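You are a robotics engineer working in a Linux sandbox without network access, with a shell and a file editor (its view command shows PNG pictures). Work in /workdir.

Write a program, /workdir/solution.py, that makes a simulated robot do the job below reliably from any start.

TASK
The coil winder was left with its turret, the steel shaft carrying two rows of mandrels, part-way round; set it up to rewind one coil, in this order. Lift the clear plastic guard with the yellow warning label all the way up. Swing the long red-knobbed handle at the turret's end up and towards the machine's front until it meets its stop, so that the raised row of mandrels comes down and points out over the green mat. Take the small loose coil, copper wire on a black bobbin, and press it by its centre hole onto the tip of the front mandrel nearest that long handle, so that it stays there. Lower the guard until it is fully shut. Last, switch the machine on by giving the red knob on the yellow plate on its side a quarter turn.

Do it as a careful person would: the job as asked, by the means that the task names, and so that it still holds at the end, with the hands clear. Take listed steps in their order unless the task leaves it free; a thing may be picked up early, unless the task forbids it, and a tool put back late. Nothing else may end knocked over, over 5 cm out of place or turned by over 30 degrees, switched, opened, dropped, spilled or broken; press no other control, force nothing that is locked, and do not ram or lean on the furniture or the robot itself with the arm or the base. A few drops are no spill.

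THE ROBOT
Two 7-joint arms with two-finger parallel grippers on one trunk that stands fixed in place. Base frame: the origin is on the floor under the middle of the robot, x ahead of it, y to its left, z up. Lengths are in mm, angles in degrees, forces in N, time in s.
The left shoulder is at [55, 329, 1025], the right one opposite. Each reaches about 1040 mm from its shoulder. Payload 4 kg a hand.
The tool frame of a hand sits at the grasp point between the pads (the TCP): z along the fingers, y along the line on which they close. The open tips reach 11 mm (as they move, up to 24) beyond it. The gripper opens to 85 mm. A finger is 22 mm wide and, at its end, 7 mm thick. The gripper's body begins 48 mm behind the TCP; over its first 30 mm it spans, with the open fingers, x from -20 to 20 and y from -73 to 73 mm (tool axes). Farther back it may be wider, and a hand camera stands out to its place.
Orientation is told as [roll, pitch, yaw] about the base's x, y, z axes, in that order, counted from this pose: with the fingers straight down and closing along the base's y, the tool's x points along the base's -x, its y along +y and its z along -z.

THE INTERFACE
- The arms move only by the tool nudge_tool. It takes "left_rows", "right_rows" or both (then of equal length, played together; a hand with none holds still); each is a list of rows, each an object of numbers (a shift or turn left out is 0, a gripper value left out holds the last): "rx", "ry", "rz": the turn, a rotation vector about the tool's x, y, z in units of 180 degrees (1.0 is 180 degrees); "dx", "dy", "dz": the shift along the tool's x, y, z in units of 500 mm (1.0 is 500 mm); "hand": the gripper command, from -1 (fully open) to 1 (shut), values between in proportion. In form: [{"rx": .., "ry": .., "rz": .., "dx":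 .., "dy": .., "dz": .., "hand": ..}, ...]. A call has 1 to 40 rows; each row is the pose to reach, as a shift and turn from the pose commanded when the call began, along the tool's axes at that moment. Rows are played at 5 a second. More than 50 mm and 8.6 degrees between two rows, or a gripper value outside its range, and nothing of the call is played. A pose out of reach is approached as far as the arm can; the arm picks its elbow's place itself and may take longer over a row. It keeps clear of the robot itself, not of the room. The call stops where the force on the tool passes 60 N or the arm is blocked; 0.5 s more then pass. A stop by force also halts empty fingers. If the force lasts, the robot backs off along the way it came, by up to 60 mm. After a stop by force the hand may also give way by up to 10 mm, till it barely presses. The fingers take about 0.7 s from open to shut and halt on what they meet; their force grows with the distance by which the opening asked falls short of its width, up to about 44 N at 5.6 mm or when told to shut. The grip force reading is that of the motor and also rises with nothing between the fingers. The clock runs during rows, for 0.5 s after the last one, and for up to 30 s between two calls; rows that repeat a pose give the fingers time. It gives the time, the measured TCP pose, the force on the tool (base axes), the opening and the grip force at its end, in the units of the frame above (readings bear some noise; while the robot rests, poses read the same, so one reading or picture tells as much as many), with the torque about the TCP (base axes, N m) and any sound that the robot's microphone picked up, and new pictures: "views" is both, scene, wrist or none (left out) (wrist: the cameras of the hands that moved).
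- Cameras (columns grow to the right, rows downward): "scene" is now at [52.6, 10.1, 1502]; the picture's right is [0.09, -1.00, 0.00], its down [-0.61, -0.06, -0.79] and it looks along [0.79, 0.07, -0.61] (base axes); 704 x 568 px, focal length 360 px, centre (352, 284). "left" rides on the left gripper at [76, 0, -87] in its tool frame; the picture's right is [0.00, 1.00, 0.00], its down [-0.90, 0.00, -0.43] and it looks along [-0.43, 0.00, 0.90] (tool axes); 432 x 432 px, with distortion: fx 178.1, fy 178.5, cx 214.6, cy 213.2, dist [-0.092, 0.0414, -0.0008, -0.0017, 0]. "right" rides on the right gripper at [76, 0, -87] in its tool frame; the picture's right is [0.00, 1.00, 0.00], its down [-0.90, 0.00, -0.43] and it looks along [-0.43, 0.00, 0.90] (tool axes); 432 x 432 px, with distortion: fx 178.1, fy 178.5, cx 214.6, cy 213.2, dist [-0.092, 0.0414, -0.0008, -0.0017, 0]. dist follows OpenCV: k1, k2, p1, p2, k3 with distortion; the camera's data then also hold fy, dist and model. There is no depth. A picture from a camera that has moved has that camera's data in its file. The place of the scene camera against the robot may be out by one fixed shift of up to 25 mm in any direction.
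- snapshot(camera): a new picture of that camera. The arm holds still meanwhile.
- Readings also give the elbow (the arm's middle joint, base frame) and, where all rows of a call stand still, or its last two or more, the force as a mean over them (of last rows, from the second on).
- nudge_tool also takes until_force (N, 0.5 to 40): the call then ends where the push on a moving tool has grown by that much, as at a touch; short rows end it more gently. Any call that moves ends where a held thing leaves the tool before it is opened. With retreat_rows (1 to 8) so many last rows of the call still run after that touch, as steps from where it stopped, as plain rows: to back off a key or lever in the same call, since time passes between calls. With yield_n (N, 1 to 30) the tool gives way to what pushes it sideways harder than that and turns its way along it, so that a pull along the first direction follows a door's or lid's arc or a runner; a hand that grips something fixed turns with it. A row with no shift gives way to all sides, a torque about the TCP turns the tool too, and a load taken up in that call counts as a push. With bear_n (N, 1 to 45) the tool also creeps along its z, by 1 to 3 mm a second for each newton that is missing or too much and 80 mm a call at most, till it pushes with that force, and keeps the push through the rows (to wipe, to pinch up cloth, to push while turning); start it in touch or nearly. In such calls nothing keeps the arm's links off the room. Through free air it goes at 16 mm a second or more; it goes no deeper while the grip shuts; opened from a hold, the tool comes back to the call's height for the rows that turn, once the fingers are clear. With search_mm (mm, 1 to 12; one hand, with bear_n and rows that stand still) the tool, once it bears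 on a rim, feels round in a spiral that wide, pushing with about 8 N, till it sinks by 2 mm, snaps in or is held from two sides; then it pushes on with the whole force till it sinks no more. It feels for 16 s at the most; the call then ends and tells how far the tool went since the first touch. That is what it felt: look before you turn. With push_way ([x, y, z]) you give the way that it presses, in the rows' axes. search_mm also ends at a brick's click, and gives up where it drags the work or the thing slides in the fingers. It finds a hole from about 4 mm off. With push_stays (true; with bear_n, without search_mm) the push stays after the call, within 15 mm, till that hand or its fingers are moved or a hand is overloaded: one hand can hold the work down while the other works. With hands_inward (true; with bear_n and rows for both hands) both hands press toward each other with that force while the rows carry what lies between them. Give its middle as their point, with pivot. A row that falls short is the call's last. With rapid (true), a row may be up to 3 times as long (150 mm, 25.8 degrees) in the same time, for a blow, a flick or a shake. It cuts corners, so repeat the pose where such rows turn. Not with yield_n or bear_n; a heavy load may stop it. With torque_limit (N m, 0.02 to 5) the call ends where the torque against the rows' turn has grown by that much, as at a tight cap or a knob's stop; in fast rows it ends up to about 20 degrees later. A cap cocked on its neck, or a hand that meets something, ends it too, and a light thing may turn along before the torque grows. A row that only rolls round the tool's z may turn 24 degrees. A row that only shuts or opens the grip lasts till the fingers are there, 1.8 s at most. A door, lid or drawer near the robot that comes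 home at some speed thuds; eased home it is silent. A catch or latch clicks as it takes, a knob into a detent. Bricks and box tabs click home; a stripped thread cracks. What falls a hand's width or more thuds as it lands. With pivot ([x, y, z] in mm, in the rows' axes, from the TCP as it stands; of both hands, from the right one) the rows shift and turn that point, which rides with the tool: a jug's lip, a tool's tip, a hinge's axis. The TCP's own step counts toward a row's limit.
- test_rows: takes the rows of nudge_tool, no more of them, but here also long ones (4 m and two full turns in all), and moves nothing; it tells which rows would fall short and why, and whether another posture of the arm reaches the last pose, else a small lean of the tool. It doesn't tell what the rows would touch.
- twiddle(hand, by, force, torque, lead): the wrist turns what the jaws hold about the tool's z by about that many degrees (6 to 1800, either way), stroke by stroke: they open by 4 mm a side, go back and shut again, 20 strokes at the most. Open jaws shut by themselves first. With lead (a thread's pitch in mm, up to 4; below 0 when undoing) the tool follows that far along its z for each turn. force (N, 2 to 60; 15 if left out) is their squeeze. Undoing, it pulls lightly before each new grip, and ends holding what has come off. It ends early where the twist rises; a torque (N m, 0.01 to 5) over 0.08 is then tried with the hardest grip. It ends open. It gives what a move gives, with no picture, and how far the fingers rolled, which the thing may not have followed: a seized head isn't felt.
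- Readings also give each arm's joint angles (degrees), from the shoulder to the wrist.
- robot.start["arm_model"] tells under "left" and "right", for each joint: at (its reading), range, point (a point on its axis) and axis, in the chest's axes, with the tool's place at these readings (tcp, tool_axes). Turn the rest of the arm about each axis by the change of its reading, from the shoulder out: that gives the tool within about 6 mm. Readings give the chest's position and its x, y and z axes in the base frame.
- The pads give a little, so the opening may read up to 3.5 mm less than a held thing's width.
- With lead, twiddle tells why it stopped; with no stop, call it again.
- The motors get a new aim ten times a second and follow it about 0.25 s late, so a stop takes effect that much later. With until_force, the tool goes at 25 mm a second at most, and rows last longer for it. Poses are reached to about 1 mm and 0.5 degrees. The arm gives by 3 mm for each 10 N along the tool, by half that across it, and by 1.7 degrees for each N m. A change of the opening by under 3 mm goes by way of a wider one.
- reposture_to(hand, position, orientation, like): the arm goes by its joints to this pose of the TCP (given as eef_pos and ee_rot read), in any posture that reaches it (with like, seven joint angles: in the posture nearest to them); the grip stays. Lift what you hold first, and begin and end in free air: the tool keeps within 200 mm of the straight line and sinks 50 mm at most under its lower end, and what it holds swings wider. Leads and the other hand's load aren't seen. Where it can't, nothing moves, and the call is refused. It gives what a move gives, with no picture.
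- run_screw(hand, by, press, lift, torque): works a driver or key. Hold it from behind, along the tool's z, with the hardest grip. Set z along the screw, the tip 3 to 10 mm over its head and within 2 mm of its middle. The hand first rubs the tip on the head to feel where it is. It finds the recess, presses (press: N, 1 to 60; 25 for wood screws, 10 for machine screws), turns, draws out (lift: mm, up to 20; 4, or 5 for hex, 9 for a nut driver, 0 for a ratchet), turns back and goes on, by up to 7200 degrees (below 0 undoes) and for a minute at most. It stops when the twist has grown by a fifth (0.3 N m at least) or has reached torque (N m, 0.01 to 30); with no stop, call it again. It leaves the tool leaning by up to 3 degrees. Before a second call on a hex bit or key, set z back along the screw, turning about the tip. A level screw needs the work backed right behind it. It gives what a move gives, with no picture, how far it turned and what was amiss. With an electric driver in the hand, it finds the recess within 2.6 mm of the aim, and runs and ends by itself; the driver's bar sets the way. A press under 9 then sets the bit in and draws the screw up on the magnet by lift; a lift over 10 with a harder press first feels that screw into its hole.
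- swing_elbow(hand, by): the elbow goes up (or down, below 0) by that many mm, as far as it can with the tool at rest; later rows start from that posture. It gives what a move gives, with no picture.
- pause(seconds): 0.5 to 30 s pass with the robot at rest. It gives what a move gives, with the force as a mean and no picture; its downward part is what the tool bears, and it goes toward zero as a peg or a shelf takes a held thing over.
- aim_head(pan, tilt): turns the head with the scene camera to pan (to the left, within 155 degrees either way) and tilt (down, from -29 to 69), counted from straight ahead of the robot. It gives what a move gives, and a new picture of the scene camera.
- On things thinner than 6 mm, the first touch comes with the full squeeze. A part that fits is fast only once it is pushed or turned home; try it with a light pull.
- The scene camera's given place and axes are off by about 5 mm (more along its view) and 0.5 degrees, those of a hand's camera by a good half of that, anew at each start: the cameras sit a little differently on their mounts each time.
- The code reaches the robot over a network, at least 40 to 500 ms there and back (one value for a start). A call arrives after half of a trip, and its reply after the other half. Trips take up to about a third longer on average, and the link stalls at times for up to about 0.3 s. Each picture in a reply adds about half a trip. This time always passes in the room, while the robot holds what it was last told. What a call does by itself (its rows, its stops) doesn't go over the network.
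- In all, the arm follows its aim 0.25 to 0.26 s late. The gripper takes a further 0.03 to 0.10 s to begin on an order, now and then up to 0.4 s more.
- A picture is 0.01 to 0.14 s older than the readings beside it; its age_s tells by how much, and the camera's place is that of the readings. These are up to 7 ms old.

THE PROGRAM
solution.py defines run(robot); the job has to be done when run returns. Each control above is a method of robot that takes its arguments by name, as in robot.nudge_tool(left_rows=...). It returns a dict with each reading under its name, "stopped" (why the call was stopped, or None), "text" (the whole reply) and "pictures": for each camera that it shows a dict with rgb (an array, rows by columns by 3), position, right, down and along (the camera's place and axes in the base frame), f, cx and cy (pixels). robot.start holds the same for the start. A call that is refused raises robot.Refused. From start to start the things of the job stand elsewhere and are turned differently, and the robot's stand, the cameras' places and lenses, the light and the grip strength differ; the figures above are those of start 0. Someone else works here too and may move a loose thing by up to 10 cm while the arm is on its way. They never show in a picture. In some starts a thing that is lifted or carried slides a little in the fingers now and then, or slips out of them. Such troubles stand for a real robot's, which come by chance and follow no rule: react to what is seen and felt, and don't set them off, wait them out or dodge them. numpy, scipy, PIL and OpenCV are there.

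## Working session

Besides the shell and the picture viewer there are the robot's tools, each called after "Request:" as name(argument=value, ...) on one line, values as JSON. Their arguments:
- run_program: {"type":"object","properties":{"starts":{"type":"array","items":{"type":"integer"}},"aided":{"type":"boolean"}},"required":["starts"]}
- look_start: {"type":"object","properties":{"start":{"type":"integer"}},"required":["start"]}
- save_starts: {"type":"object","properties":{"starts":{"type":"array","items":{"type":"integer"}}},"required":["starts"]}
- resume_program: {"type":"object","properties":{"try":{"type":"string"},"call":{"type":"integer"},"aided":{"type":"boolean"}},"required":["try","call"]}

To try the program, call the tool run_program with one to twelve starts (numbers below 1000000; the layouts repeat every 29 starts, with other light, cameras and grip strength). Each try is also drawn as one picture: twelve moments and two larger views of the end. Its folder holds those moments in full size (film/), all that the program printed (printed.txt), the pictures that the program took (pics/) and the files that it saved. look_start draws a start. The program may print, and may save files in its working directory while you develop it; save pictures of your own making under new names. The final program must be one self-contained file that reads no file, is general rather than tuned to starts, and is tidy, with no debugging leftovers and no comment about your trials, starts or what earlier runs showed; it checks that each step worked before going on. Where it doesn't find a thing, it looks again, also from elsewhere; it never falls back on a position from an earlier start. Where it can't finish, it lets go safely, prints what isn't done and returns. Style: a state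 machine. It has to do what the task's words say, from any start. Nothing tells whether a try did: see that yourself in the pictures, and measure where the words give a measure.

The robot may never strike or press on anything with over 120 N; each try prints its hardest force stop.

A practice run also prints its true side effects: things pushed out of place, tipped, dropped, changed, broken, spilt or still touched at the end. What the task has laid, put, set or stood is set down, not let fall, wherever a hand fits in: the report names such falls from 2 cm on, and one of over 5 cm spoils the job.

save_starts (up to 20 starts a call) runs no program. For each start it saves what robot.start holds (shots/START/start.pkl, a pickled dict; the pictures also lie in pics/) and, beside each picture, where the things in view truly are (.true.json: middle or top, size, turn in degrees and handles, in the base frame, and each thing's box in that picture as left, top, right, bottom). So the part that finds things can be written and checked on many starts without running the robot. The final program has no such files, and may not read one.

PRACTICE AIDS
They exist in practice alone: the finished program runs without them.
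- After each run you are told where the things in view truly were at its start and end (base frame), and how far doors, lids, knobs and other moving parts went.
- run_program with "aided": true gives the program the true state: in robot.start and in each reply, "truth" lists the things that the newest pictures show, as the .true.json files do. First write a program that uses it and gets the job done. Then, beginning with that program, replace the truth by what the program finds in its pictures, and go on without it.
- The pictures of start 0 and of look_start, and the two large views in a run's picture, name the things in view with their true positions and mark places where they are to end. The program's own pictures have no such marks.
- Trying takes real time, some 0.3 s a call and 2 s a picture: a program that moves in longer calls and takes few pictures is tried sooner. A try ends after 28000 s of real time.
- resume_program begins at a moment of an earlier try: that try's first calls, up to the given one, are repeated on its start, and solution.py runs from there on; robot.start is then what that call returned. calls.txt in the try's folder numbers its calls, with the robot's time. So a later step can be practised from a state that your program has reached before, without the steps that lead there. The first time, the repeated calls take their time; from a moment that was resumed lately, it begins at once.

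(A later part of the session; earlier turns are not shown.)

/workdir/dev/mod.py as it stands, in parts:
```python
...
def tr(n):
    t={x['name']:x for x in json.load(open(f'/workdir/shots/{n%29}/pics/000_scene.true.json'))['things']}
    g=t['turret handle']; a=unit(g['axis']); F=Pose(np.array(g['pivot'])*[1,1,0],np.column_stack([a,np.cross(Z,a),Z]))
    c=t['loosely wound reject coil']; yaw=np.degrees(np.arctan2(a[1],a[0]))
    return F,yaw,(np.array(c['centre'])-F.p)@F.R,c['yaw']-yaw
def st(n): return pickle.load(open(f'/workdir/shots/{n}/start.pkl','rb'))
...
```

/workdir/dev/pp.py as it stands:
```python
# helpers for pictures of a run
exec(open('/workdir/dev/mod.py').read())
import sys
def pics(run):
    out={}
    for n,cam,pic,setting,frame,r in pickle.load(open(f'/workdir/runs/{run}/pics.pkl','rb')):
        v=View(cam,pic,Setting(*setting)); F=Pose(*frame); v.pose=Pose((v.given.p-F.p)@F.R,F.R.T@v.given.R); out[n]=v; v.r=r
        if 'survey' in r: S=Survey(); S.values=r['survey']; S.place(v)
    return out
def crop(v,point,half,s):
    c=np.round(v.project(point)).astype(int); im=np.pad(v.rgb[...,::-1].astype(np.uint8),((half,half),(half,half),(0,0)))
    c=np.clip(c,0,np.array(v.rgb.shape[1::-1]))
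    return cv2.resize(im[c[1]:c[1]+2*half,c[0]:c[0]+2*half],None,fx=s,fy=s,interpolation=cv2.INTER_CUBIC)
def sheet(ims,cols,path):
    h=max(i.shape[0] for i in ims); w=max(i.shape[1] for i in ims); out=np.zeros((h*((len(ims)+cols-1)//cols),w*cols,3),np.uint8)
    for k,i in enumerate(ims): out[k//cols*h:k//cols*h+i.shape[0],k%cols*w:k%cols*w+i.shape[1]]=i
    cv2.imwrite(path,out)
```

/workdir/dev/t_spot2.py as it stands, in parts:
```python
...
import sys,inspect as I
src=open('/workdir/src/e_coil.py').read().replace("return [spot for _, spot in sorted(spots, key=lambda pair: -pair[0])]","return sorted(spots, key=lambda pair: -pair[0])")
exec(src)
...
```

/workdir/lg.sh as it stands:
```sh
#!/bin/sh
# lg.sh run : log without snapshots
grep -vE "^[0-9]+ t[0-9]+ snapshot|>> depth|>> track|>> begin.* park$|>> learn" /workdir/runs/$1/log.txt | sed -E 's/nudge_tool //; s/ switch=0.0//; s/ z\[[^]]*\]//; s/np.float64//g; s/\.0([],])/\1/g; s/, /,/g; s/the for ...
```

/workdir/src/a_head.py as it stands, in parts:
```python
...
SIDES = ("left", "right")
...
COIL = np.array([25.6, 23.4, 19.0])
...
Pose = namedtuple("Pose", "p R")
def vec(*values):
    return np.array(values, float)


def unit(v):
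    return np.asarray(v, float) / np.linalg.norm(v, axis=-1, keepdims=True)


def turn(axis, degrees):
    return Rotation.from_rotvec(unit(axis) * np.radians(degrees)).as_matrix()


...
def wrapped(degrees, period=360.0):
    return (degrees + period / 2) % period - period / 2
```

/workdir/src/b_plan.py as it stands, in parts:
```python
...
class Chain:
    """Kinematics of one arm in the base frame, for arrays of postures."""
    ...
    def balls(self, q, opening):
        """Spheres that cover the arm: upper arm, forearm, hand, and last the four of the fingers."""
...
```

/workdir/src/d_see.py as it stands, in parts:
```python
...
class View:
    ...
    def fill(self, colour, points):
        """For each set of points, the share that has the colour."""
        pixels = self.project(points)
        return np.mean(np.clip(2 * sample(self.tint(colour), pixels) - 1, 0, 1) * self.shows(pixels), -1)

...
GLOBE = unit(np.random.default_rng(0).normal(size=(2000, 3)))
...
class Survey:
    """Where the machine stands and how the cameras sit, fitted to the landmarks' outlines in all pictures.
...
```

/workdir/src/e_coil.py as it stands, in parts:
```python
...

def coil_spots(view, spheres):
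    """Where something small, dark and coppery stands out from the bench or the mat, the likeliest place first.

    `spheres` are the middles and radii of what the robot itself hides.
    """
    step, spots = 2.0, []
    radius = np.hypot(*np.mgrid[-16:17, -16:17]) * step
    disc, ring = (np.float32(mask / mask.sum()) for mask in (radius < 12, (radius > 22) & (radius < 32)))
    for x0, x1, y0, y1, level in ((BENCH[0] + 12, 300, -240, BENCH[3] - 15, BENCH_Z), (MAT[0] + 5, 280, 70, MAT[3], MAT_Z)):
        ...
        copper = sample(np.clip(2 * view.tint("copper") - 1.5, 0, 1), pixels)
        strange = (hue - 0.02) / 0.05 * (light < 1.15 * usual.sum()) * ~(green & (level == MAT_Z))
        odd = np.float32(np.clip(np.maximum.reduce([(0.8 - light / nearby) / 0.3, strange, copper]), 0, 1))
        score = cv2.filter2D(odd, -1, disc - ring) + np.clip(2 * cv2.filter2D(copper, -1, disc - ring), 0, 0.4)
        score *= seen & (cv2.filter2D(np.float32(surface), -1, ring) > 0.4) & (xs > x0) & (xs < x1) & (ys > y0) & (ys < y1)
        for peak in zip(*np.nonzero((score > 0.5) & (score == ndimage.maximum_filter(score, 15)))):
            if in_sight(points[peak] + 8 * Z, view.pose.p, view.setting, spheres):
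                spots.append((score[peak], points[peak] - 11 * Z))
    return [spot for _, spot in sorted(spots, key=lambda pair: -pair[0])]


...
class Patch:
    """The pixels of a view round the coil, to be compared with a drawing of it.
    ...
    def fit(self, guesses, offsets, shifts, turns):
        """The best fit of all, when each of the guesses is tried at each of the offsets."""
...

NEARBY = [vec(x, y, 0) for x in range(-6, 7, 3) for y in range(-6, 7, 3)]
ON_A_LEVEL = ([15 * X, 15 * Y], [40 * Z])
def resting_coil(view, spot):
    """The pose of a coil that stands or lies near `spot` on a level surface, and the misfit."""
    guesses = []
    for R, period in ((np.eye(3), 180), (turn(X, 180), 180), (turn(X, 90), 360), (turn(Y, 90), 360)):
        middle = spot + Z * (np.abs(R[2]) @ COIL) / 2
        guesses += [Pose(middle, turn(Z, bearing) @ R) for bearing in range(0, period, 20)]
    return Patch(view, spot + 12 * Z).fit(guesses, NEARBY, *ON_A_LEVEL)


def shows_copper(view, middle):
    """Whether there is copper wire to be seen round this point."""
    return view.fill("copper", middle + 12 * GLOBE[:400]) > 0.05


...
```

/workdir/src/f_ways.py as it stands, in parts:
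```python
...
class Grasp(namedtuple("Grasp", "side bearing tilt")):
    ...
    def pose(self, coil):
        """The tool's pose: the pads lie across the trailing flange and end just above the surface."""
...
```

```bash
cd /workdir; ./lg.sh 017_start14 190 | sed -n '/-> FIND_COIL/,/-> SHUT_GUARD/p' | sed -E 's/guard=100.0 handle=-?0.[0-9] //; s/ T\[[^]]*\]//' | grep -v "travel.*gap 3[0-9][0-9]" | head -150
```

```text
  >> swing_turret (4.7s) ======== -> FIND_COIL
  >> gauge (0.0s) coil None ['s'] each [None]
  >> coil_spots (0.1s) [[-314,168,710]]
63 t180 travel left ok calls 3 routes 1 cpu 1 wanted 32 gap 33 ease 53 p[-418,146,773] q[-109,-75,-151,138,-52,-54,-78]
  >> begin (0.9s) Move #2 left  merit 33.2 
  >> coil_spots (0.1s) [[-312,168,710]]
  >> fit (0.7s) [-312,167.9,719.5] x[0.55,0.83,0] misfit 0.15
  >> find_coil (2.7s) ======== -> TAKE_COIL
69 t204 left rows2 p[-808.1,663.3,1176.3] F[0.1,-0.8,-0.7] w44.3  coil=[-312.4,168.8,719],55,0
72 t214 travel left ok calls 3 routes 1 cpu 1 wanted 23 gap 19 ease 27 p[-368,168,796] q[-15,55,-44,140,-37,-66,35]
  >> begin (8.5s) Shift #160  Shift(grasp=Grasp(side='left',bearing=(33.64980934575998),tilt=45),place=(-300,330)) merit 19.2 
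  >> fit (0.0s) [-312.2,168,719.5] x[0.56,0.83,0] misfit 0.15
74 t217 left rows9 p[-318.5,168.7,748.3] F[0.3,-0.5,-0.2] w44.3  coil=[-312.4,168.8,719],55,0
  >> fit (0.0s) [-312.8,167.7,719.5] x[0.53,0.85,0] misfit 0.21
76 t218 left rows2 p[-318.9,166.8,746.8] F[0.1,-0.1,-0.6] w44.3  coil=[-312.4,168.8,719],55,0
77 t220 left rows5 p[-320,166.7,735.2] F[-0.8,-0.2,-0.1] w44.3  coil=[-312.4,168.8,719],55,0
78 t221 left rows2 p[-320,166.7,735.2] F[0.2,-0.1,0.7] w27.6  coil=[-312.4,166.8,720],54,0
79 t222 left rows2 p[-320.4,167.8,747.6] F[0.8,-0.3,-0.2] w27.6  coil=[-312.4,167.8,732],54,1
80 t224 left rows6 p[-367.1,165.9,796.6] F[-0.5,-0.4,0.6] w27.6  coil=[-359.4,165.9,781],54,0
81 t227 left rows12 p[-357.1,331.3,796.3] F[1,-0.1,-0.5] w27.6  coil=[-349,330.9,781],52,0
82 t228 left rows2 p[-355.8,328.9,796.3] F[0.7,-0.4,0.1] w27.6  coil=[-348,328.9,781],52,0
83 t230 left rows6 p[-307.2,329,746.9] F[-0.2,0.1,0.4] w27.6  coil=[-299,328.7,731],52,0
84 t233 left rows10 p[-305.2,330.2,735.2] F[0.1,-0.1,2.7] w27.6 {'until_force': 4} coil=[-297,329.7,720],51,0
85 t234 left rows2 p[-306.3,330.2,733.3] F[-0.6,0.1,-0.7] w44.0  coil=[-297,329.7,719],51,0
86 t237 left rows10 p[-355.6,330.2,796.4] F[0.5,-0.5,0.6] w44.0  coil=[-297,329.7,719],51,0
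  >> take_coil (8.7s) ======== -> FIND_COIL
  >> gauge (0.0s) coil None ['s'] each [None]
  >> coil_spots (0.1s) [[-300,328,710]]
93 t260 travel left ok calls 4 routes 1 cpu 1 wanted 32 gap 36 ease 69 p[-403,349,773] q[-88,89,-47,136,36,-34,104]
  >> begin (0.6s) Move #1 left  merit 35.6 
  >> coil_spots (0.1s) [[-308,330,710],[-262,102,800],[-86,140,710],[-118,210,710]]
  >> fit (0.6s) [-301.7,328.6,721.7] x[-0.07,-1,0] misfit 0.67
96 t269 travel left ok calls 2 routes 1 cpu 0 wanted 32 gap 49 ease 99 p[-345,406,793] q[-75,66,-49,101,-13,27,30]
  >> begin (0.4s) Move #2 left  merit 48.7 
  >> coil_spots (0.1s) [[-298,340,710],[228,110,800],[-224,112,800]]
  >> fit (0.7s) [-296.5,332.9,721.7] x[-0.97,-0.23,0] misfit 0.57
99 t276 travel left ok calls 2 routes 1 cpu 0 wanted 32 gap 110 ease 99 p[-453,364,867] q[-106,86,-73,125,24,20,87]
  >> begin (0.4s) Move #1 left  merit 100.0 
  >> coil_spots (0.1s) [[-112,172,710],[-112,208,710]]
102 t282 travel left ok calls 2 routes 1 cpu 0 wanted 32 gap 28 ease 50 p[-175,254,774] q[-56,103,-82,72,31,40,115]
  >> begin (0.5s) Move #3 left  merit 27.6 
  >> coil_spots (0.1s) [[-222,98,800],[-108,174,710]]
108 t303 travel left ok calls 5 routes 1 cpu 1 wanted 32 gap 26 ease 38 p[-149,274,770] q[-50,106,-92,54,34,59,59]
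  >> begin (1.5s) Move #1 left  merit 26.0 
  >> coil_spots (0.1s) [[-280,94,800],[-282,178,800],[-206,100,800]]
115 t328 travel left ok calls 6 routes 1 cpu 2 wanted 32 gap 36 ease 72 p[-175,293,773] q[-49,82,-42,69,144,-48,-22]
  >> begin (1.9s) Move #3 left  merit 35.5 
  >> coil_spots (0.1s) [[-220,100,800]]
121 t347 travel left ok calls 5 routes 1 cpu 1 wanted 32 gap 38 ease 99 p[-156,298,779] q[-28,70,0,72,102,-64,-91]
  >> begin (0.9s) Move #0 left  merit 37.8 
  >> coil_spots (0.1s) [[-280,96,800],[-20,98,800],[-208,102,800]]
124 t353 travel left ok calls 2 routes 1 cpu 0 wanted 32 gap 123 ease 66 p[-313,264,960] q[-31,30,-8,135,51,-53,-33]
  >> begin (0.3s) Move #0 left  merit 75.1 
  >> coil_spots (0.1s) []
126 t358 travel left ok calls 1 routes 1 cpu 0 wanted 32 gap 49 ease 100 p[-311,514,871] q[-53,52,2,106,85,-64,-48]
  >> begin (0.4s) Move #0 left  merit 49.0 
  >> coil_spots (0.1s) [[-300,72,710]]
135 t389 travel left ok calls 8 routes 1 cpu 2 wanted 31 gap 42 ease 41 p[-410,73,763] q[50,80,-2,138,-50,-100,-28]
  >> begin (2.1s) Move #0 left  merit 40.9 
  >> coil_spots (0.1s) [[-306,314,710],[-48,584,710]]
140 t406 travel left ok calls 4 routes 1 cpu 1 wanted 32 gap 28 ease 99 p[-343,161,778] q[-5,62,24,121,72,-83,-55]
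  >> begin (1.1s) Move #0 left  merit 28.0 
  >> coil_spots (0.1s) [[-230,88,800]]
144 t421 travel left ok calls 3 routes 1 cpu 2 wanted 32 gap 103 ease 38 p[-523,9,893] q[50,27,-25,139,-87,-55,-46]
  >> begin (1.8s) Move #4 left  merit 44.0 
  >> coil_spots (0.1s) []
  !! find_coil: the coil is not to be seen
  >> gauge (0.0s) coil None ['s'] each [None]
  >> coil_spots (0.1s) [[-306,324,710]]
153 t445 travel left ok calls 4 routes 1 cpu 1 wanted 32 gap 36 ease 43 p[-409,346,771] q[84,-94,131,139,-150,30,-63]
  >> begin (0.6s) Move #1 left  merit 35.6 
  >> coil_spots (0.1s) [[-308,328,710],[-262,100,800],[-118,204,710]]
  >> fit (0.6s) [-301.3,325.8,721.7] x[0.26,0.96,0] misfit 0.67
158 t461 travel left ok calls 4 routes 1 cpu 1 wanted 32 gap 49 ease 82 p[-351,401,792] q[108,-60,142,106,-36,31,52]
  >> begin (0.7s) Move #2 left  merit 48.7 
  >> coil_spots (0.1s) [[-298,340,710],[224,112,800]]
  >> fit (0.7s) [-296,332.1,721.7] x[-0.96,-0.28,0] misfit 0.59
161 t469 travel left ok calls 2 routes 1 cpu 0 wanted 32 gap 110 ease 99 p[-454,364,868] q[73,-79,114,128,-3,19,114]
  >> begin (0.5s) Move #1 left  merit 100.0 
  >> coil_spots (0.1s) [[-112,204,710],[-110,168,710]]
166 t485 travel left ok calls 4 routes 1 cpu 1 wanted 32 gap 36 ease 58 p[-178,286,771] q[121,-93,114,72,2,42,136]
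  >> begin (0.8s) Move #3 left  merit 35.5 
  >> coil_spots (0.1s) [[-222,102,800],[-42,94,800]]
172 t504 travel left ok calls 5 routes 1 cpu 1 wanted 32 gap 38 ease 99 p[-157,294,779] q[126,-83,125,73,-13,37,57]
  >> begin (0.8s) Move #0 left  merit 37.8 
  >> coil_spots (0.1s) [[-280,96,800],[-22,100,800]]
174 t509 travel left ok calls 1 routes 1 cpu 0 wanted 32 gap 61 ease 99 p[-161,302,818] q[124,-79,124,75,-14,38,55]
  >> begin (0.6s) Move #6 left  merit 60.7 
  >> coil_spots (0.1s) [[-200,90,800],[-52,88,800]]
176 t515 travel left ok calls 1 routes 1 cpu 0 wanted 32 gap 61 ease 99 p[-163,304,821] q[124,-78,125,76,-14,38,55]
  >> begin (0.6s) Move #6 left  merit 60.7 
  >> coil_spots (0.1s) [[-14,86,800],[-208,88,800]]
178 t521 travel left ok calls 1 routes 1 cpu 0 wanted 32 gap 123 ease 53 p[-312,263,958] q[105,-62,102,138,-12,-33,52]
  >> begin (0.4s) Move #0 left  merit 75.8 
  >> coil_spots (0.1s) []
180 t525 travel left ok calls 1 routes 1 cpu 0 wanted 32 gap 49 ease 98 p[-315,512,869] q[84,-79,111,108,1,10,65]
  >> begin (0.4s) Move #0 left  merit 49.0 
  >> coil_spots (0.1s) [[-300,72,710]]
186 t546 travel left ok calls 5 routes 1 cpu 2 wanted 31 gap 42 ease 40 p[-410,72,767] q[85,89,35,139,136,63,120]
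  >> begin (1.5s) Move #0 left  merit 40.9 
  >> coil_spots (0.1s) [[-306,314,710],[-42,588,710],[-260,74,710]]
194 t579 travel left ok calls 7 routes 1 cpu 4 wanted 32 gap 28 ease 98 p[-345,164,780] q[113,-87,119,122,-7,-4,61]
  >> begin (4.2s) Move #0 left  merit 28.0 
  >> coil_spots (0.1s) [[-230,86,800]]
201 t607 travel left ok calls 6 routes 1 cpu 5 wanted 32 gap 103 ease 27 p[-524,10,891] q[59,26,-13,140,-85,-50,-49]
  >> begin (5.4s) Move #4 left  merit 43.4 
  >> coil_spots (0.1s) []
  !! find_coil: the coil is not to be seen
  >> gauge (0.0s) coil None ['s'] each [None]
  >> coil_spots (0.1s) [[-300,328,710]]
210 t633 travel left ok calls 4 routes 1 cpu 1 wanted 32 gap 36 ease 53 p[-404,352,775] q[92,-83,141,137,51,-39,90]
  >> begin (0.7s) Move #1 left  merit 35.6 
  >> coil_spots (0.1s) [[-308,328,710],[-258,98,800],[-118,204,710],[184,112,800]]
  >> fit (0.7s) [-300.9,327.7,721.7] x[-0.12,-0.99,0] misfit 0.67
214 t646 travel left ok calls 3 routes 1 cpu 0 wanted 32 gap 49 ease 99 p[-345,406,792] q[98,-72,121,104,12,26,9]
  >> begin (0.5s) Move #2 left  merit 48.7 
  >> coil_spots (0.1s) [[-298,338,710],[226,110,800],[86,88,800]]
  >> fit (0.7s) [-295.9,328.4,719.5] x[0.63,0.78,0] misfit 0.13
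  >> find_coil (7.2s) ======== -> TAKE_COIL
220 t667 travel left ok calls 5 routes 1 cpu 1 wanted 32 gap 19 ease 72 p[-341,365,798] q[-31,47,10,113,94,-51,-28]
  >> begin (1.0s) Delivery #0  Delivery(grasp=Grasp(side='left',bearing=0,tilt=45),roll=array([0.,0.,1.])) merit 19.2 
  >> fit (0.0s) [-296.3,328.1,719.5] x[0.63,0.78,0] misfit 0.07
222 t670 left rows9 p[-301.3,330.4,746.3] F[-0.3,0.3,-0.5] w44.0  coil=[-296.6,328.5,719],51,0
  >> fit (0.0s) [-296.5,328.6,719.5] x[0.62,0.79,0] misfit 0.18
224 t671 left rows2 p[-301.2,333.7,747.5] F[0.1,0.2,0.2] w44.0  coil=[-296.6,328.5,719],51,0
225 t673 left rows6 p[-302.9,332.3,735.7] F[-0.1,-0.6,-0.5] w44.0  coil=[-296.6,328.5,719],51,0
226 t675 left rows2 p[-302.7,332.4,736] F[0.4,-0.2,0.9] w25.3  coil=[-297.6,328.5,720],52,0
227 t676 left rows2 p[-301.6,333.3,746.6] F[-0.2,0,0] w25.3  coil=[-296.6,329.5,730],52,0
228 t678 left rows6 p[-339.8,363.2,796.5] F[0.8,0.5,-0.3] w25.3  coil=[-334.5,358.6,780],52,0
  >> fit (0.0s) [-333.9,358,778.7] x[0.62,0.79,-0] misfit 0.34
  >> see_grip (0.0s) [-7,0.5,18.2] x[-0,-1,-0]
230 t680 left rows5 p[-341.3,362.8,849.8] F[0.3,-0.3,-0.7] w25.3  coil=[-335.5,358.6,833],52,0
231 t684 left rows21 p[-263.1,232.4,937] F[0.2,0.3,0.7] w25.3  coil=[-256,216.3,937],-47,91
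232 t686 left rows5 p[-233.4,182.4,937.1] F[-0.7,-0.1,-0.7] w25.3  coil=[-226.2,166.2,937],16,90
  >> take_coil (1.2s) ======== -> PRESS_COIL
  >> fit (0.0s) [-226.2,167.7,937.5] x[-0,0.01,-1] misfit 0.56
  >> see_grip (0.1s) [-5.4,0.5,15.5] x[0,-1,0]
234 t688 left rows5 p[-233.3,159.7,936.3] F[-0.7,-0.7,-0.4] w25.3  coil=[-226.3,143.2,936],-37,90
235 t689 left rows3 p[-233.2,158.8,936.4] F[-0.3,0.2,-0.2] w25.3  coil=[-226.3,142.2,936],-90,90
236 t692 left rows33 p[-233.6,147.9,937.1] F[-0.4,0.3,0.9] w25.3 {'until_force': 4} STOP force coil=[-226.4,131.2,937],-36,90
237 t710 left rows4 p[-233.7,130.7,936.4] F[-3.3,21.5,0.1] w25.3 {'bear_n': 22,'search_mm': 7} coil=[-226.4,115.2,937],-74,91
238 t714 left rows33 p[-233.3,130,936.8] F[-2.3,3.5,1.4] w26.0 {'until_force': 28} STOP force coil=[-226.4,115.2,937],-94,91
239 t715 left rows2 p[-232.7,128.7,936.5] F[0.7,-0.2,0.2] w43.5  coil=[-226.4,115.2,937],-90,91
240 t718 left rows11 p[-232.3,173.4,936.4] F[0.3,0.2,0.2] w43.5  coil=[-226.4,115.2,937],-90,91
241 t720 left rows5 p[-269.7,206.7,936.4] F[-0.6,-0.6,-0.7] w43.5  coil=[-226.4,115.2,937],-90,91
  >> press_coil (0.1s) ======== -> CHECK_COIL
  >> gauge (0.0s) coil 20.7 ['s'] each [20.7]
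  >> check_coil (0.5s) ======== -> SHUT_GUARD
```

```bash
cd /workdir && python3 -W ignore - <<'EOF'
exec(open('/workdir/dev/pp.py').read())
P=pics('017_start14'); print(list(P))
ims=[]
for n,p in ((94,vec(-297,330,719)),(97,vec(-297,330,719)),(100,vec(-112,172,719)),(103,vec(-222,98,810)),(109,vec(-280,94,810)),(127,vec(-300,72,719))):
    v=P[n]; ims+=[crop(v,p,216,0.75),crop(v,p,27,6)]
sheet(ims,4,'/workdir/v/a.png')
EOF
```

```text
[1, 2, 3, 15, 23, 35, 36, 41, 46, 54, 55, 59, 60, 64, 73, 75, 89, 94, 97, 100, 103, 109, 116, 122, 125, 127, 136, 141, 145, 149, 154, 159, 162, 167, 173, 175, 177, 179, 181, 187, 195, 202, 206, 211, 215, 221, 223, 229, 233, 246, 251, 260, 261, 265, 266, 274, 283, 284, 290, 291, 292, 293]
```

View /workdir/v/a.png

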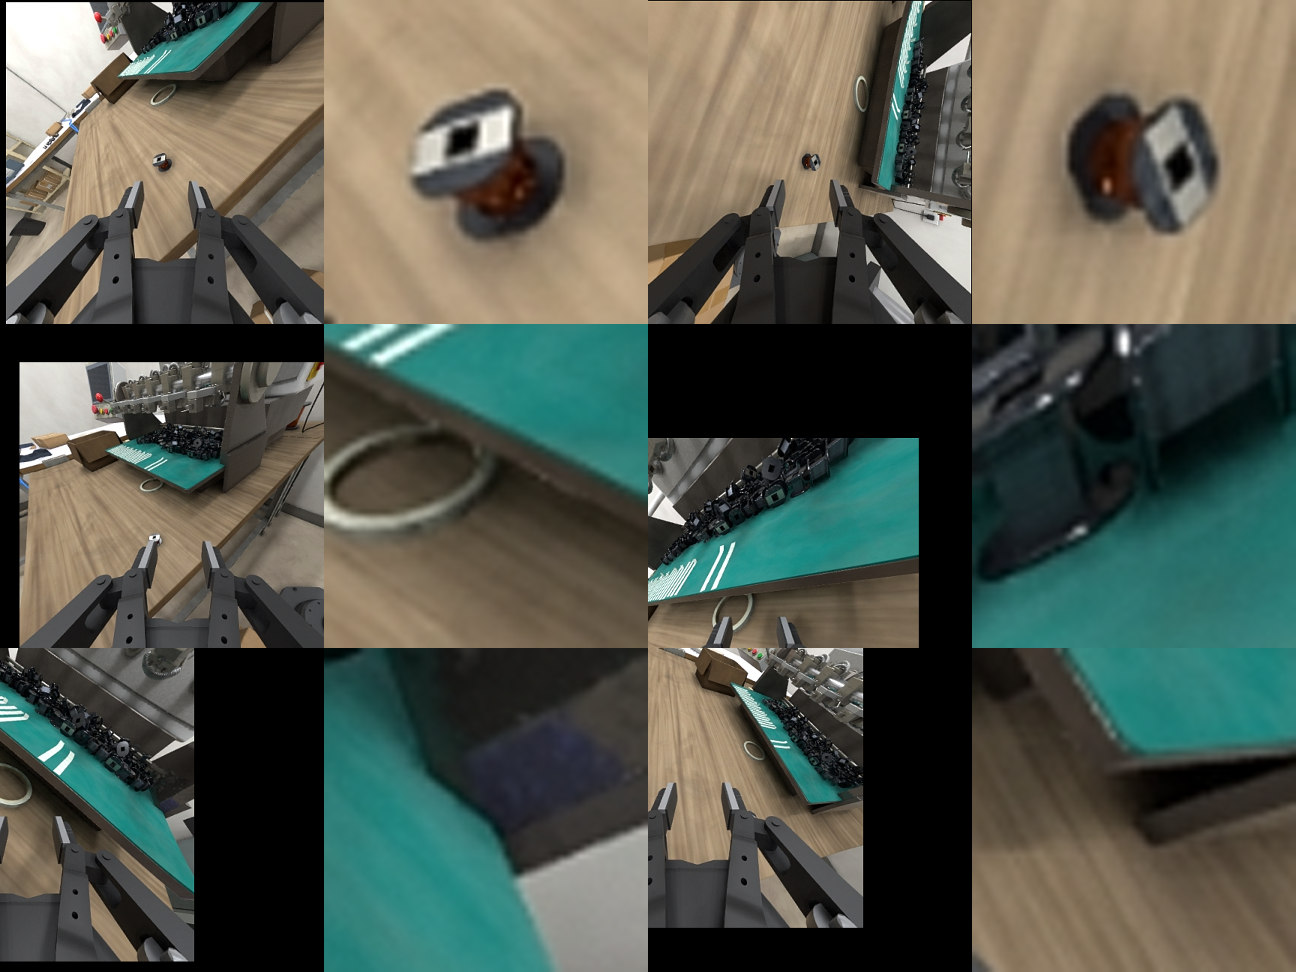

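```bash
cd /workdir && python3 - <<'EOF'
def sub(path, old, new):
    s=open(path).read(); assert s.count(old)==1,(path,old[:60],s.count(old)); open(path,'w').write(s.replace(old,new))
sub('src/e_coil.py','NEARBY = [vec(x, y, 0) for x in range(-6, 7, 3) for y in range(-6, 7, 3)]','NEARBY = np.array([vec(x, y, 0) for x in range(-6, 7, 3) for y in range(-6, 7, 3)])')
s=open('src/e_coil.py').read()
a=s.index('    guesses = []\n    for R, period'); b=s.index('def shows_copper')
s=s[:a]+'''    attitudes = [turn(Z, bearing) @ R for R, period in ((np.eye(3), 180), (turn(X, 180), 180), (turn(X, 90), 360),
                                                        (turn(Y, 90), 360)) for bearing in range(0, period, 20)]
    for spread in (2, 1):
        guesses = [Pose(spot + Z * (np.abs(R[2]) @ COIL) / 2, R) for R in attitudes]
        coil, misfit = Patch(view, spot + 11 * Z).fit(guesses, spread * NEARBY, *ON_A_LEVEL)
        spot = vec(*coil.p[:2], spot[2])
    return coil, misfit


'''+s[b:]
open('src/e_coil.py','w').write(s)
EOF
cat > dev/t_reg.py <<'EOF'
exec(open('/workdir/dev/pp.py').read())
src=open('/workdir/src/e_coil.py').read().replace('return [spot for _, spot in sorted(spots, key=lambda pair: -pair[0])]','return sorted(spots, key=lambda pair: -pair[0])').replace('def coil_spots','def scored')
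exec(src)
for run in sys.argv[1:]:
    P=pics(run); n0=int(run.split('start')[1]); F=tr(n0)[0]; s=st(n0%29); ch={k:Chain(s,k) for k in SIDES}
    for n,v in P.items():
        if v.setting.guard<90 or v.setting.turret>5 or v.r.get('held'): continue
        T=v.r.get('truth'); T=(T['things'] if isinstance(T,dict) else T) or []
        c=[t for t in T if 'reject' in t['name']]; true=(np.array(c[0]['centre'])-F.p)@F.R if c else None
        if true is not None and true[2]>900: continue
        G=Survey(); G.values=v.r['survey']; fr=G.frame
        B=[ch[k].balls(v.r['joints'][k],v.r['widths'][k]) for k in SIDES]; sph=((np.vstack([b[0] for b in B])-fr.p)@fr.R,np.concatenate([b[1] for b in B]))
        out=[]
        for sc,p in scored(v,sph)[:3]:
            cu=v.fill("copper", p+10*Z + 12 * GLOBE[:400]); ok=true is not None and np.linalg.norm((p-true)[:2])<20
            t=f"{'T' if ok else 'f'} {sc:.2f} cu {cu:.2f}"
            if ok and v.camera!='scene':
                coil,m=resting_coil(v,p); t+=f" off {(p-true)[:2].round()} err {(coil.p-true).round(1)} up {coil.R[2,2]:.0f} yaw {wrapped(np.degrees(np.arctan2(*coil.R[1::-1,0]))-c[0]['yaw']+tr(n0)[1],90):.0f} m {m:.2f}"
            out.append(t)
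        d=None if true is None else v.pose.p-true
        print(run,n,v.camera,'' if d is None else f'd {np.linalg.norm(d):.0f} el {np.degrees(np.arcsin(unit(d)[2])):.0f}',' | '.join(out),flush=True)
EOF
export OMP_NUM_THREADS=1; (python3 -W ignore dev/t_reg.py 017_start14 > v/a.txt & python3 -W ignore dev/t_reg.py 017_start5 017_start10 017_start1 > v/b.txt; wait); cat v/a.txt v/b.txt | cut -c5-170
```

```text
start14 59 scene d 1001 el 53 T 0.99 cu 0.01
start14 60 scene d 1001 el 53 T 0.99 cu 0.02
start14 64 left d 226 el 41 T 1.33 cu 0.22 off [-2. -1.] err [-0.3 -1.   0.5] up 1 yaw 1 m 0.16
start14 73 left d 203 el 73 T 0.82 cu 0.00 off [2. 1.] err [ 6.1 -6.1  3.8] up 0 yaw 44 m 0.51
start14 75 left d 146 el 86 
start14 89 scene d 1064 el 49 T 1.02 cu 0.11
start14 94 left d 226 el 40 T 1.28 cu 0.15 off [-13.   0.] err [-1.1 -0.1  0.5] up 1 yaw -1 m 0.11 | f 0.72 cu 0.00 | f 0.63 cu 0.00
start14 97 left d 223 el 41 T 1.25 cu 0.17 off [-1. 10.] err [ 1.  -1.   0.5] up 1 yaw 0 m 0.12 | f 0.67 cu 0.00 | f 0.56 cu 0.00
start14 100 left d 329 el 50 f 0.55 cu 0.00 | f 0.55 cu 0.00
start14 103 left d 164 el 63 f 0.58 cu 0.00 | f 0.53 cu 0.00
start14 109 left d 215 el 43 f 0.78 cu 0.00 | f 0.56 cu 0.00 | f 0.51 cu 0.00
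start14 116 left d 157 el 69 f 0.66 cu 0.00 | f 0.59 cu 0.00 | f 0.51 cu 0.00
start14 122 left d 222 el 42 f 0.81 cu 0.00 | f 0.53 cu 0.00 | f 0.52 cu 0.00
start14 125 left d 348 el 81 
start14 127 left d 346 el 47 f 0.59 cu 0.00
start14 136 left d 345 el 25 T 1.29 cu 0.28 off [ -9. -16.] err [ 1.4 -0.5  0.5] up 1 yaw 0 m 0.17 | f 0.55 cu 0.00
start14 141 left d 176 el 57 f 0.59 cu 0.00
start14 145 left d 446 el 35 
start14 149 scene d 1064 el 49 T 1.06 cu 0.09
start14 154 left d 230 el 39 T 1.27 cu 0.16 off [-11.  -2.] err [ 0.8 -1.4  0.5] up 1 yaw -1 m 0.11 | f 0.67 cu 0.00 | f 0.55 cu 0.00
start14 159 left d 220 el 41 T 1.25 cu 0.16 off [-1.  8.] err [ 1.6 -1.8  0.5] up 1 yaw 0 m 0.13 | f 0.62 cu 0.00
start14 162 left d 331 el 50 f 0.55 cu 0.00 | f 0.55 cu 0.00
start14 167 left d 155 el 69 f 0.61 cu 0.00 | f 0.50 cu 0.00
start14 173 left d 221 el 42 f 0.79 cu 0.00 | f 0.51 cu 0.00
start14 175 left d 247 el 49 f 0.54 cu 0.00 | f 0.53 cu 0.00
start14 177 left d 249 el 50 f 0.55 cu 0.00 | f 0.53 cu 0.00
start14 179 left d 347 el 81 
start14 181 left d 344 el 47 f 0.56 cu 0.00
start14 187 left d 346 el 25 T 1.28 cu 0.27 off [ -9. -16.] err [ 1.2 -0.   0.5] up 1 yaw 2 m 0.17 | f 0.58 cu 0.00 | f 0.56 cu 0.00
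start14 195 left d 177 el 58 f 0.59 cu 0.00
start14 202 left d 444 el 35 
start14 206 scene d 1064 el 49 T 1.04 cu 0.11
start14 211 left d 229 el 41 T 1.28 cu 0.15 off [-11.  -2.] err [ 1.1 -1.3  0.5] up 1 yaw -0 m 0.10 | f 0.67 cu 0.00 | f 0.57 cu 0.00
start14 215 left d 222 el 41 T 1.24 cu 0.16 off [-1.  8.] err [ 1.1 -1.6  0.5] up 1 yaw 0 m 0.12 | f 0.62 cu 0.00 | f 0.52 cu 0.00
start14 221 left d 205 el 73 T 0.74 cu 0.00 off [-3.  2.] err [ 9.5 -8.7  3.8] up 0 yaw 1 m 0.39 | f 0.62 cu 0.00
start14 223 left d 145 el 87 
start5 58 scene d 981 el 53 T 0.99 cu 0.03
start5 59 scene d 982 el 53 T 0.99 cu 0.01
start5 63 left d 224 el 42 T 1.26 cu 0.15 off [-3.  0.] err [-0.2 -0.7  0.5] up 1 yaw 0 m 0.14
start5 72 left d 206 el 72 T 0.83 cu 0.00 off [5. 0.] err [-0.9 -0.2  0.5] up 1 yaw -0 m 0.20
start5 74 left d 148 el 83 
start5 89 scene d 1059 el 48 T 0.96 cu 0.11
start5 92 left d 228 el 40 T 1.25 cu 0.12 off [-11.  -1.] err [-0.4 -0.7  0.5] up 1 yaw -1 m 0.10 | f 0.67 cu 0.00 | f 0.56 cu 0.00
start5 95 left d 208 el 72 T 0.70 cu 0.00 off [-1. -5.] err [ 1.9 -1.2  0.5] up 1 yaw -0 m 0.04
start5 97 left d 146 el 85 
start10 54 scene d 1043 el 49 T 1.35 cu 0.21 | f 0.51 cu 0.00
start10 55 scene d 1043 el 49 T 1.34 cu 0.23 | f 0.50 cu 0.00
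start10 60 left d 233 el 39 T 1.32 cu 0.17 off [-13.  -1.] err [ 0.4 -1.3  0.5] up 1 yaw 1 m 0.09
start10 64 left d 222 el 41 T 1.33 cu 0.25 off [ 1. -1.] err [ 0.6 -2.1  0.5] up 1 yaw -0 m 0.11 | f 0.60 cu 0.00
start10 73 left d 200 el 59 T 0.96 cu 0.07 off [-7.  1.] err [ 0.7 -1.4  0.5] up 1 yaw 1 m 0.20 | f 0.50 cu 0.00
start10 75 left d 144 el 72 f 0.54 cu 0.00 | T 0.54 cu 0.00 off [-5. -3.] err [-0.1 -1.8  0.5] up 1 yaw 0 m 0.06 | f 0.51 cu 0.00
start10 91 scene d 1073 el 47 T 1.36 cu 0.34 | f 0.52 cu 0.00
start10 96 left d 230 el 39 T 1.31 cu 0.18 off [-11.  -2.] err [ 1.1 -1.5  0.5] up 1 yaw 0 m 0.08 | f 0.55 cu 0.00
start10 99 left d 223 el 41 T 1.18 cu 0.19 off [1. 8.] err [ 2.4 -2.3  0.5] up 1 yaw -0 m 0.08 | f 0.53 cu 0.00 | f 0.52 cu 0.00
start10 102 left d 206 el 72 T 0.77 cu 0.00 off [-3. -6.] err [ 1.9 -2.1  0.5] up 1 yaw 0 m 0.04
start10 104 left d 147 el 85 
start1 54 scene d 1084 el 48 T 1.05 cu 0.12
start1 55 scene d 1084 el 48 T 1.13 cu 0.15
start1 61 left d 230 el 39 T 1.26 cu 0.16 off [-10.  -2.] err [ 0.1 -1.2  0.5] up 1 yaw 0 m 0.08 | f 0.54 cu 0.00 | f 0.51 cu 0.00
start1 64 left d 200 el 72 T 0.77 cu 0.00 off [-4.  4.] err [ 0.9 -0.9  0.5] up 1 yaw -0 m 0.04 | f 0.60 cu 0.00
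start1 66 left d 142 el 85 f 0.52 cu 0.00
```

```bash
cd /workdir && for r in 017_start5 017_start10 017_start1 017_start14; do echo == $r; ./lg.sh $r 200 | sed -E 's/coil=.*//; s/ T\[[^]]*\]//' | grep -E "w(3[345])\.[0-9]|\?\?|!!|FAILED|routes [2-9]|gauge.*'[lr]'|gauge.*coil" | uniq; done; grep -h ">> learn" runs/017_start5/log.txt | cut -c1-160
```

```text
== 017_start5
  >> gauge (0.0s) guard 101.5 ['r','s'] each [101.6,None]
37 t106 travel right FAILED calls 0 routes 1 cpu 17 wanted 32 gap 180 ease -1641 p[-285,-386,1249] q[-71,54,-93,119,40,-24,96]
  >> gauge (0.0s) guard 101.5 ['r','s'] each [101.6,None]
47 t151 left rows2 p[-447.3,-90.2,978.5] F[-3.4,0.6,0.4] w34.3  guard=100.0 handle=79.7 
48 t159 left rows39 p[-445.9,-11.4,1064.3] F[-3.9,-3.5,-1.8] w34.3  | heard: click guard=100.0 handle=-0.0 
49 t162 left rows7 p[-445.8,-11.2,1063.8] F[-2.1,-13.3,-6.3] w34.3  guard=100.0 handle=-0.0 
50 t163 left rows4 p[-445.9,-11.2,1063.8] F[-3.1,0.1,-4.2] w34.3  guard=100.0 handle=0.0 
  >> gauge (0.0s) turret 0.8 ['l','s'] each [0.6,0.8]
  >> gauge (0.0s) turret 0.8 ['l','s'] each [0.6,0.9]
  >> gauge (0.0s) coil None ['s'] each [None]
  >> gauge (0.0s) coil 20.2 ['s'] each [20.2]
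  >> gauge (0.0s) guard -2.1 ['r','s'] each [-2.1,None]
  >> gauge (0.0s) guard -1.5 ['r','s'] each [-2.1,1]
  >> gauge (0.0s) switch 87.2 ['l','s'] each [88.9,84.3]
  >> gauge (0.0s) switch 87.1 ['l','s'] each [88.9,83.9]
  >> gauge (0.0s) coil 20.3 ['s'] each [20.3]
== 017_start10
  >> gauge (0.0s) guard 101.0 ['r','s'] each [101,None]
41 t106 left rows2 p[-445.5,-89,977.5] F[-0.6,-0.1,0.9] w34.4  guard=100.0 handle=80.1 
42 t114 left rows39 p[-444.7,-10.9,1063.6] F[0.1,-1.9,-11.3] w34.4  | heard: click guard=100.0 handle=-0.0 
43 t116 left rows7 p[-445.1,-11,1063.9] F[3.1,-7.5,-12.2] w34.4  guard=100.0 handle=-0.0 
44 t117 left rows4 p[-445,-11,1064] F[1.8,-0.4,-9.4] w34.4  guard=100.0 handle=-0.0 
  >> gauge (0.0s) turret 1.3 ['l','s'] each [0.9,1.7]
  >> gauge (0.0s) coil None ['s'] each [None]
  >> gauge (0.0s) coil 19.9 ['s'] each [19.9]
  >> gauge (0.0s) guard -1.5 ['r','s'] each [-1.7,-0.6]
149 t393 travel right FAILED calls 0 routes 1 cpu 16 wanted 16 gap 14 ease -109 p[-416,-694,1175] q[10,-45,49,98,62,94,124]
  >> gauge (0.0s) switch 89.8 ['r','s'] each [89.6,84.9]
  >> gauge (0.0s) switch 89.7 ['r','s'] each [89.6,84.8]
  >> gauge (0.0s) coil 19.9 ['s'] each [19.9]
== 017_start1
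  >> gauge (0.0s) guard 99.6 ['r','s'] each [99.7,None]
43 t107 left rows2 p[-446.6,-89.3,978.5] F[-2.6,1.7,-0.2] w34.6  guard=100.0 handle=79.9 
44 t115 left rows39 p[-445.8,-11.5,1063] F[-0.6,-2.3,-3.4] w34.6  | heard: click guard=100.0 handle=0.0 
45 t117 left rows7 p[-445.8,-11.3,1062.6] F[3,-11.7,-4.7] w34.6  guard=100.0 handle=-0.0 
46 t119 left rows4 p[-445.7,-11.4,1062.5] F[-4.1,-0.6,-0.6] w34.6  guard=100.0 handle=0.0 
  >> gauge (0.0s) turret 0.9 ['l','s'] each [0.5,1.4]
  >> gauge (0.0s) turret 1.0 ['l','s'] each [0.5,1.5]
  >> gauge (0.0s) coil None ['s'] each [None]
  >> gauge (0.0s) coil 20.4 ['s'] each [20.4]
  >> gauge (0.0s) guard -2.4 ['r','s'] each [-2.4,None]
  >> gauge (0.0s) guard -1.9 ['r','s'] each [-2.4,-0]
  >> gauge (0.0s) switch 85.4 ['l','s'] each [86.3,84.8]
  >> gauge (0.0s) switch 85.5 ['l','s'] each [86.3,84.9]
  >> gauge (0.0s) coil 20.2 ['s'] each [20.2]
== 017_start14
  >> gauge (0.0s) guard 101.3 ['r','s'] each [101.3,None]
48 t138 left rows2 p[-445.7,-89.4,977.3] F[-2.4,1.5,0.1] w34.2  guard=100.0 handle=80.0 
49 t147 left rows39 p[-445.1,-11.7,1062.9] F[1.7,-5.4,-11.3] w34.2  | heard: click guard=100.0 handle=-0.0 
50 t149 left rows7 p[-445.4,-11.3,1063.7] F[5.4,-13.5,-14.4] w34.2  guard=100.0 handle=-0.0 
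51 t151 left rows4 p[-445.4,-11.3,1063.7] F[2.4,-1.6,-8.3] w34.2  guard=100.0 handle=0.0 
  >> gauge (0.0s) turret 1.3 ['l','s'] each [1.3,1.1]
  >> gauge (0.0s) turret 1.4 ['l','s'] each [1.3,1.2]
  >> gauge (0.0s) coil None ['s'] each [None]
  !! find_coil: the coil is not to be seen
  >> gauge (0.0s) coil None ['s'] each [None]
  !! find_coil: the coil is not to be seen
  >> gauge (0.0s) coil None ['s'] each [None]
  >> gauge (0.0s) coil 20.7 ['s'] each [20.7]
   ?? dq 11 miss 4 from [-50,36,-26,130,33,18,154] want [-82,49,-95,134,4,3,150] got [-82,50,-95,133,15,4,139]
  >> gauge (0.0s) guard -1.6 ['r','s'] each [-1.6,None]
  >> gauge (0.0s) guard -1.3 ['r','s'] each [-1.6,-0.3]
  >> gauge (0.0s) switch 88.3 ['l','s'] each [90.9,83]
  >> gauge (0.0s) switch 88.3 ['l','s'] each [90.9,82.7]
  >> gauge (0.0s) coil 20.8 ['s'] each [20.8]
  >> learn (0.3s) [897.94, 137.01, -0.05, 80.74] doubt [14.46, 15.94, 0.52, 1.43] seen [('s', 'ball', 32), ('s', 'plate', 24), ('s', 'label', 30), ('s', 'mat', 
  >> learn (1.0s) [902.22, 130.89, -0.07, 80.19] doubt [2.23, 3.74, 0.24, 0.68] seen [('l', 'ball', 32), ('l', 'mat', 44), ('r', 'ball', 12), ('r', 'mat', 11)]
  >> learn (0.7s) [901.13, 134.56, 0.06, 80.31] doubt [0.44, 1.26, 0.18, 0.44] seen [('l', 'ball', 32), ('l', 'plate', 13), ('l', 'mat', 57)]
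  >> learn (0.5s) [901.14, 135.19, 0.14, 80.31] doubt [0.43, 1.11, 0.15, 0.43] seen [('r', 'label', 26)]
  >> learn (0.5s) [901.17, 134.79, 0.1, 80.36] doubt [0.43, 0.88, 0.13, 0.43] seen [('r', 'label', 23)]
  >> learn (0.7s) [901.06, 134.62, 0.05, 80.27] doubt [0.35, 0.8, 0.11, 0.31] seen [('l', 'ball', 32), ('l', 'plate', 27), ('l', 'mat', 26)]
  >> learn (0.8s) [900.96, 135.22, 0.15, 80.1] doubt [0.32, 0.58, 0.08, 0.28] seen [('l', 'ball', 29), ('l', 'plate', 26), ('l', 'mat', 46)]
  >> learn (0.9s) [900.88, 135.41, 0.17, 80.0] doubt [0.31, 0.54, 0.08, 0.26] seen [('l', 'mat', 47)]
  >> learn (1.0s) [900.37, 136.78, 0.33, 80.04] doubt [0.28, 0.45, 0.07, 0.27] seen [('l', 'mat', 54)]
  >> learn (1.2s) [900.41, 136.66, 0.32, 80.06] doubt [0.28, 0.44, 0.07, 0.27] seen [('r', 'label', 20)]
  >> learn (1.1s) [900.39, 136.73, 0.33, 80.06] doubt [0.28, 0.43, 0.07, 0.27] seen [('r', 'label', 24)]
  >> learn (1.1s) [900.35, 136.78, 0.34, 80.15] doubt [0.27, 0.43, 0.06, 0.25] seen [('l', 'plate', 21)]
  >> learn (1.4s) [900.33, 136.88, 0.37, 80.2] doubt [0.27, 0.42, 0.06, 0.25] seen [('l', 'plate', 15)]
```

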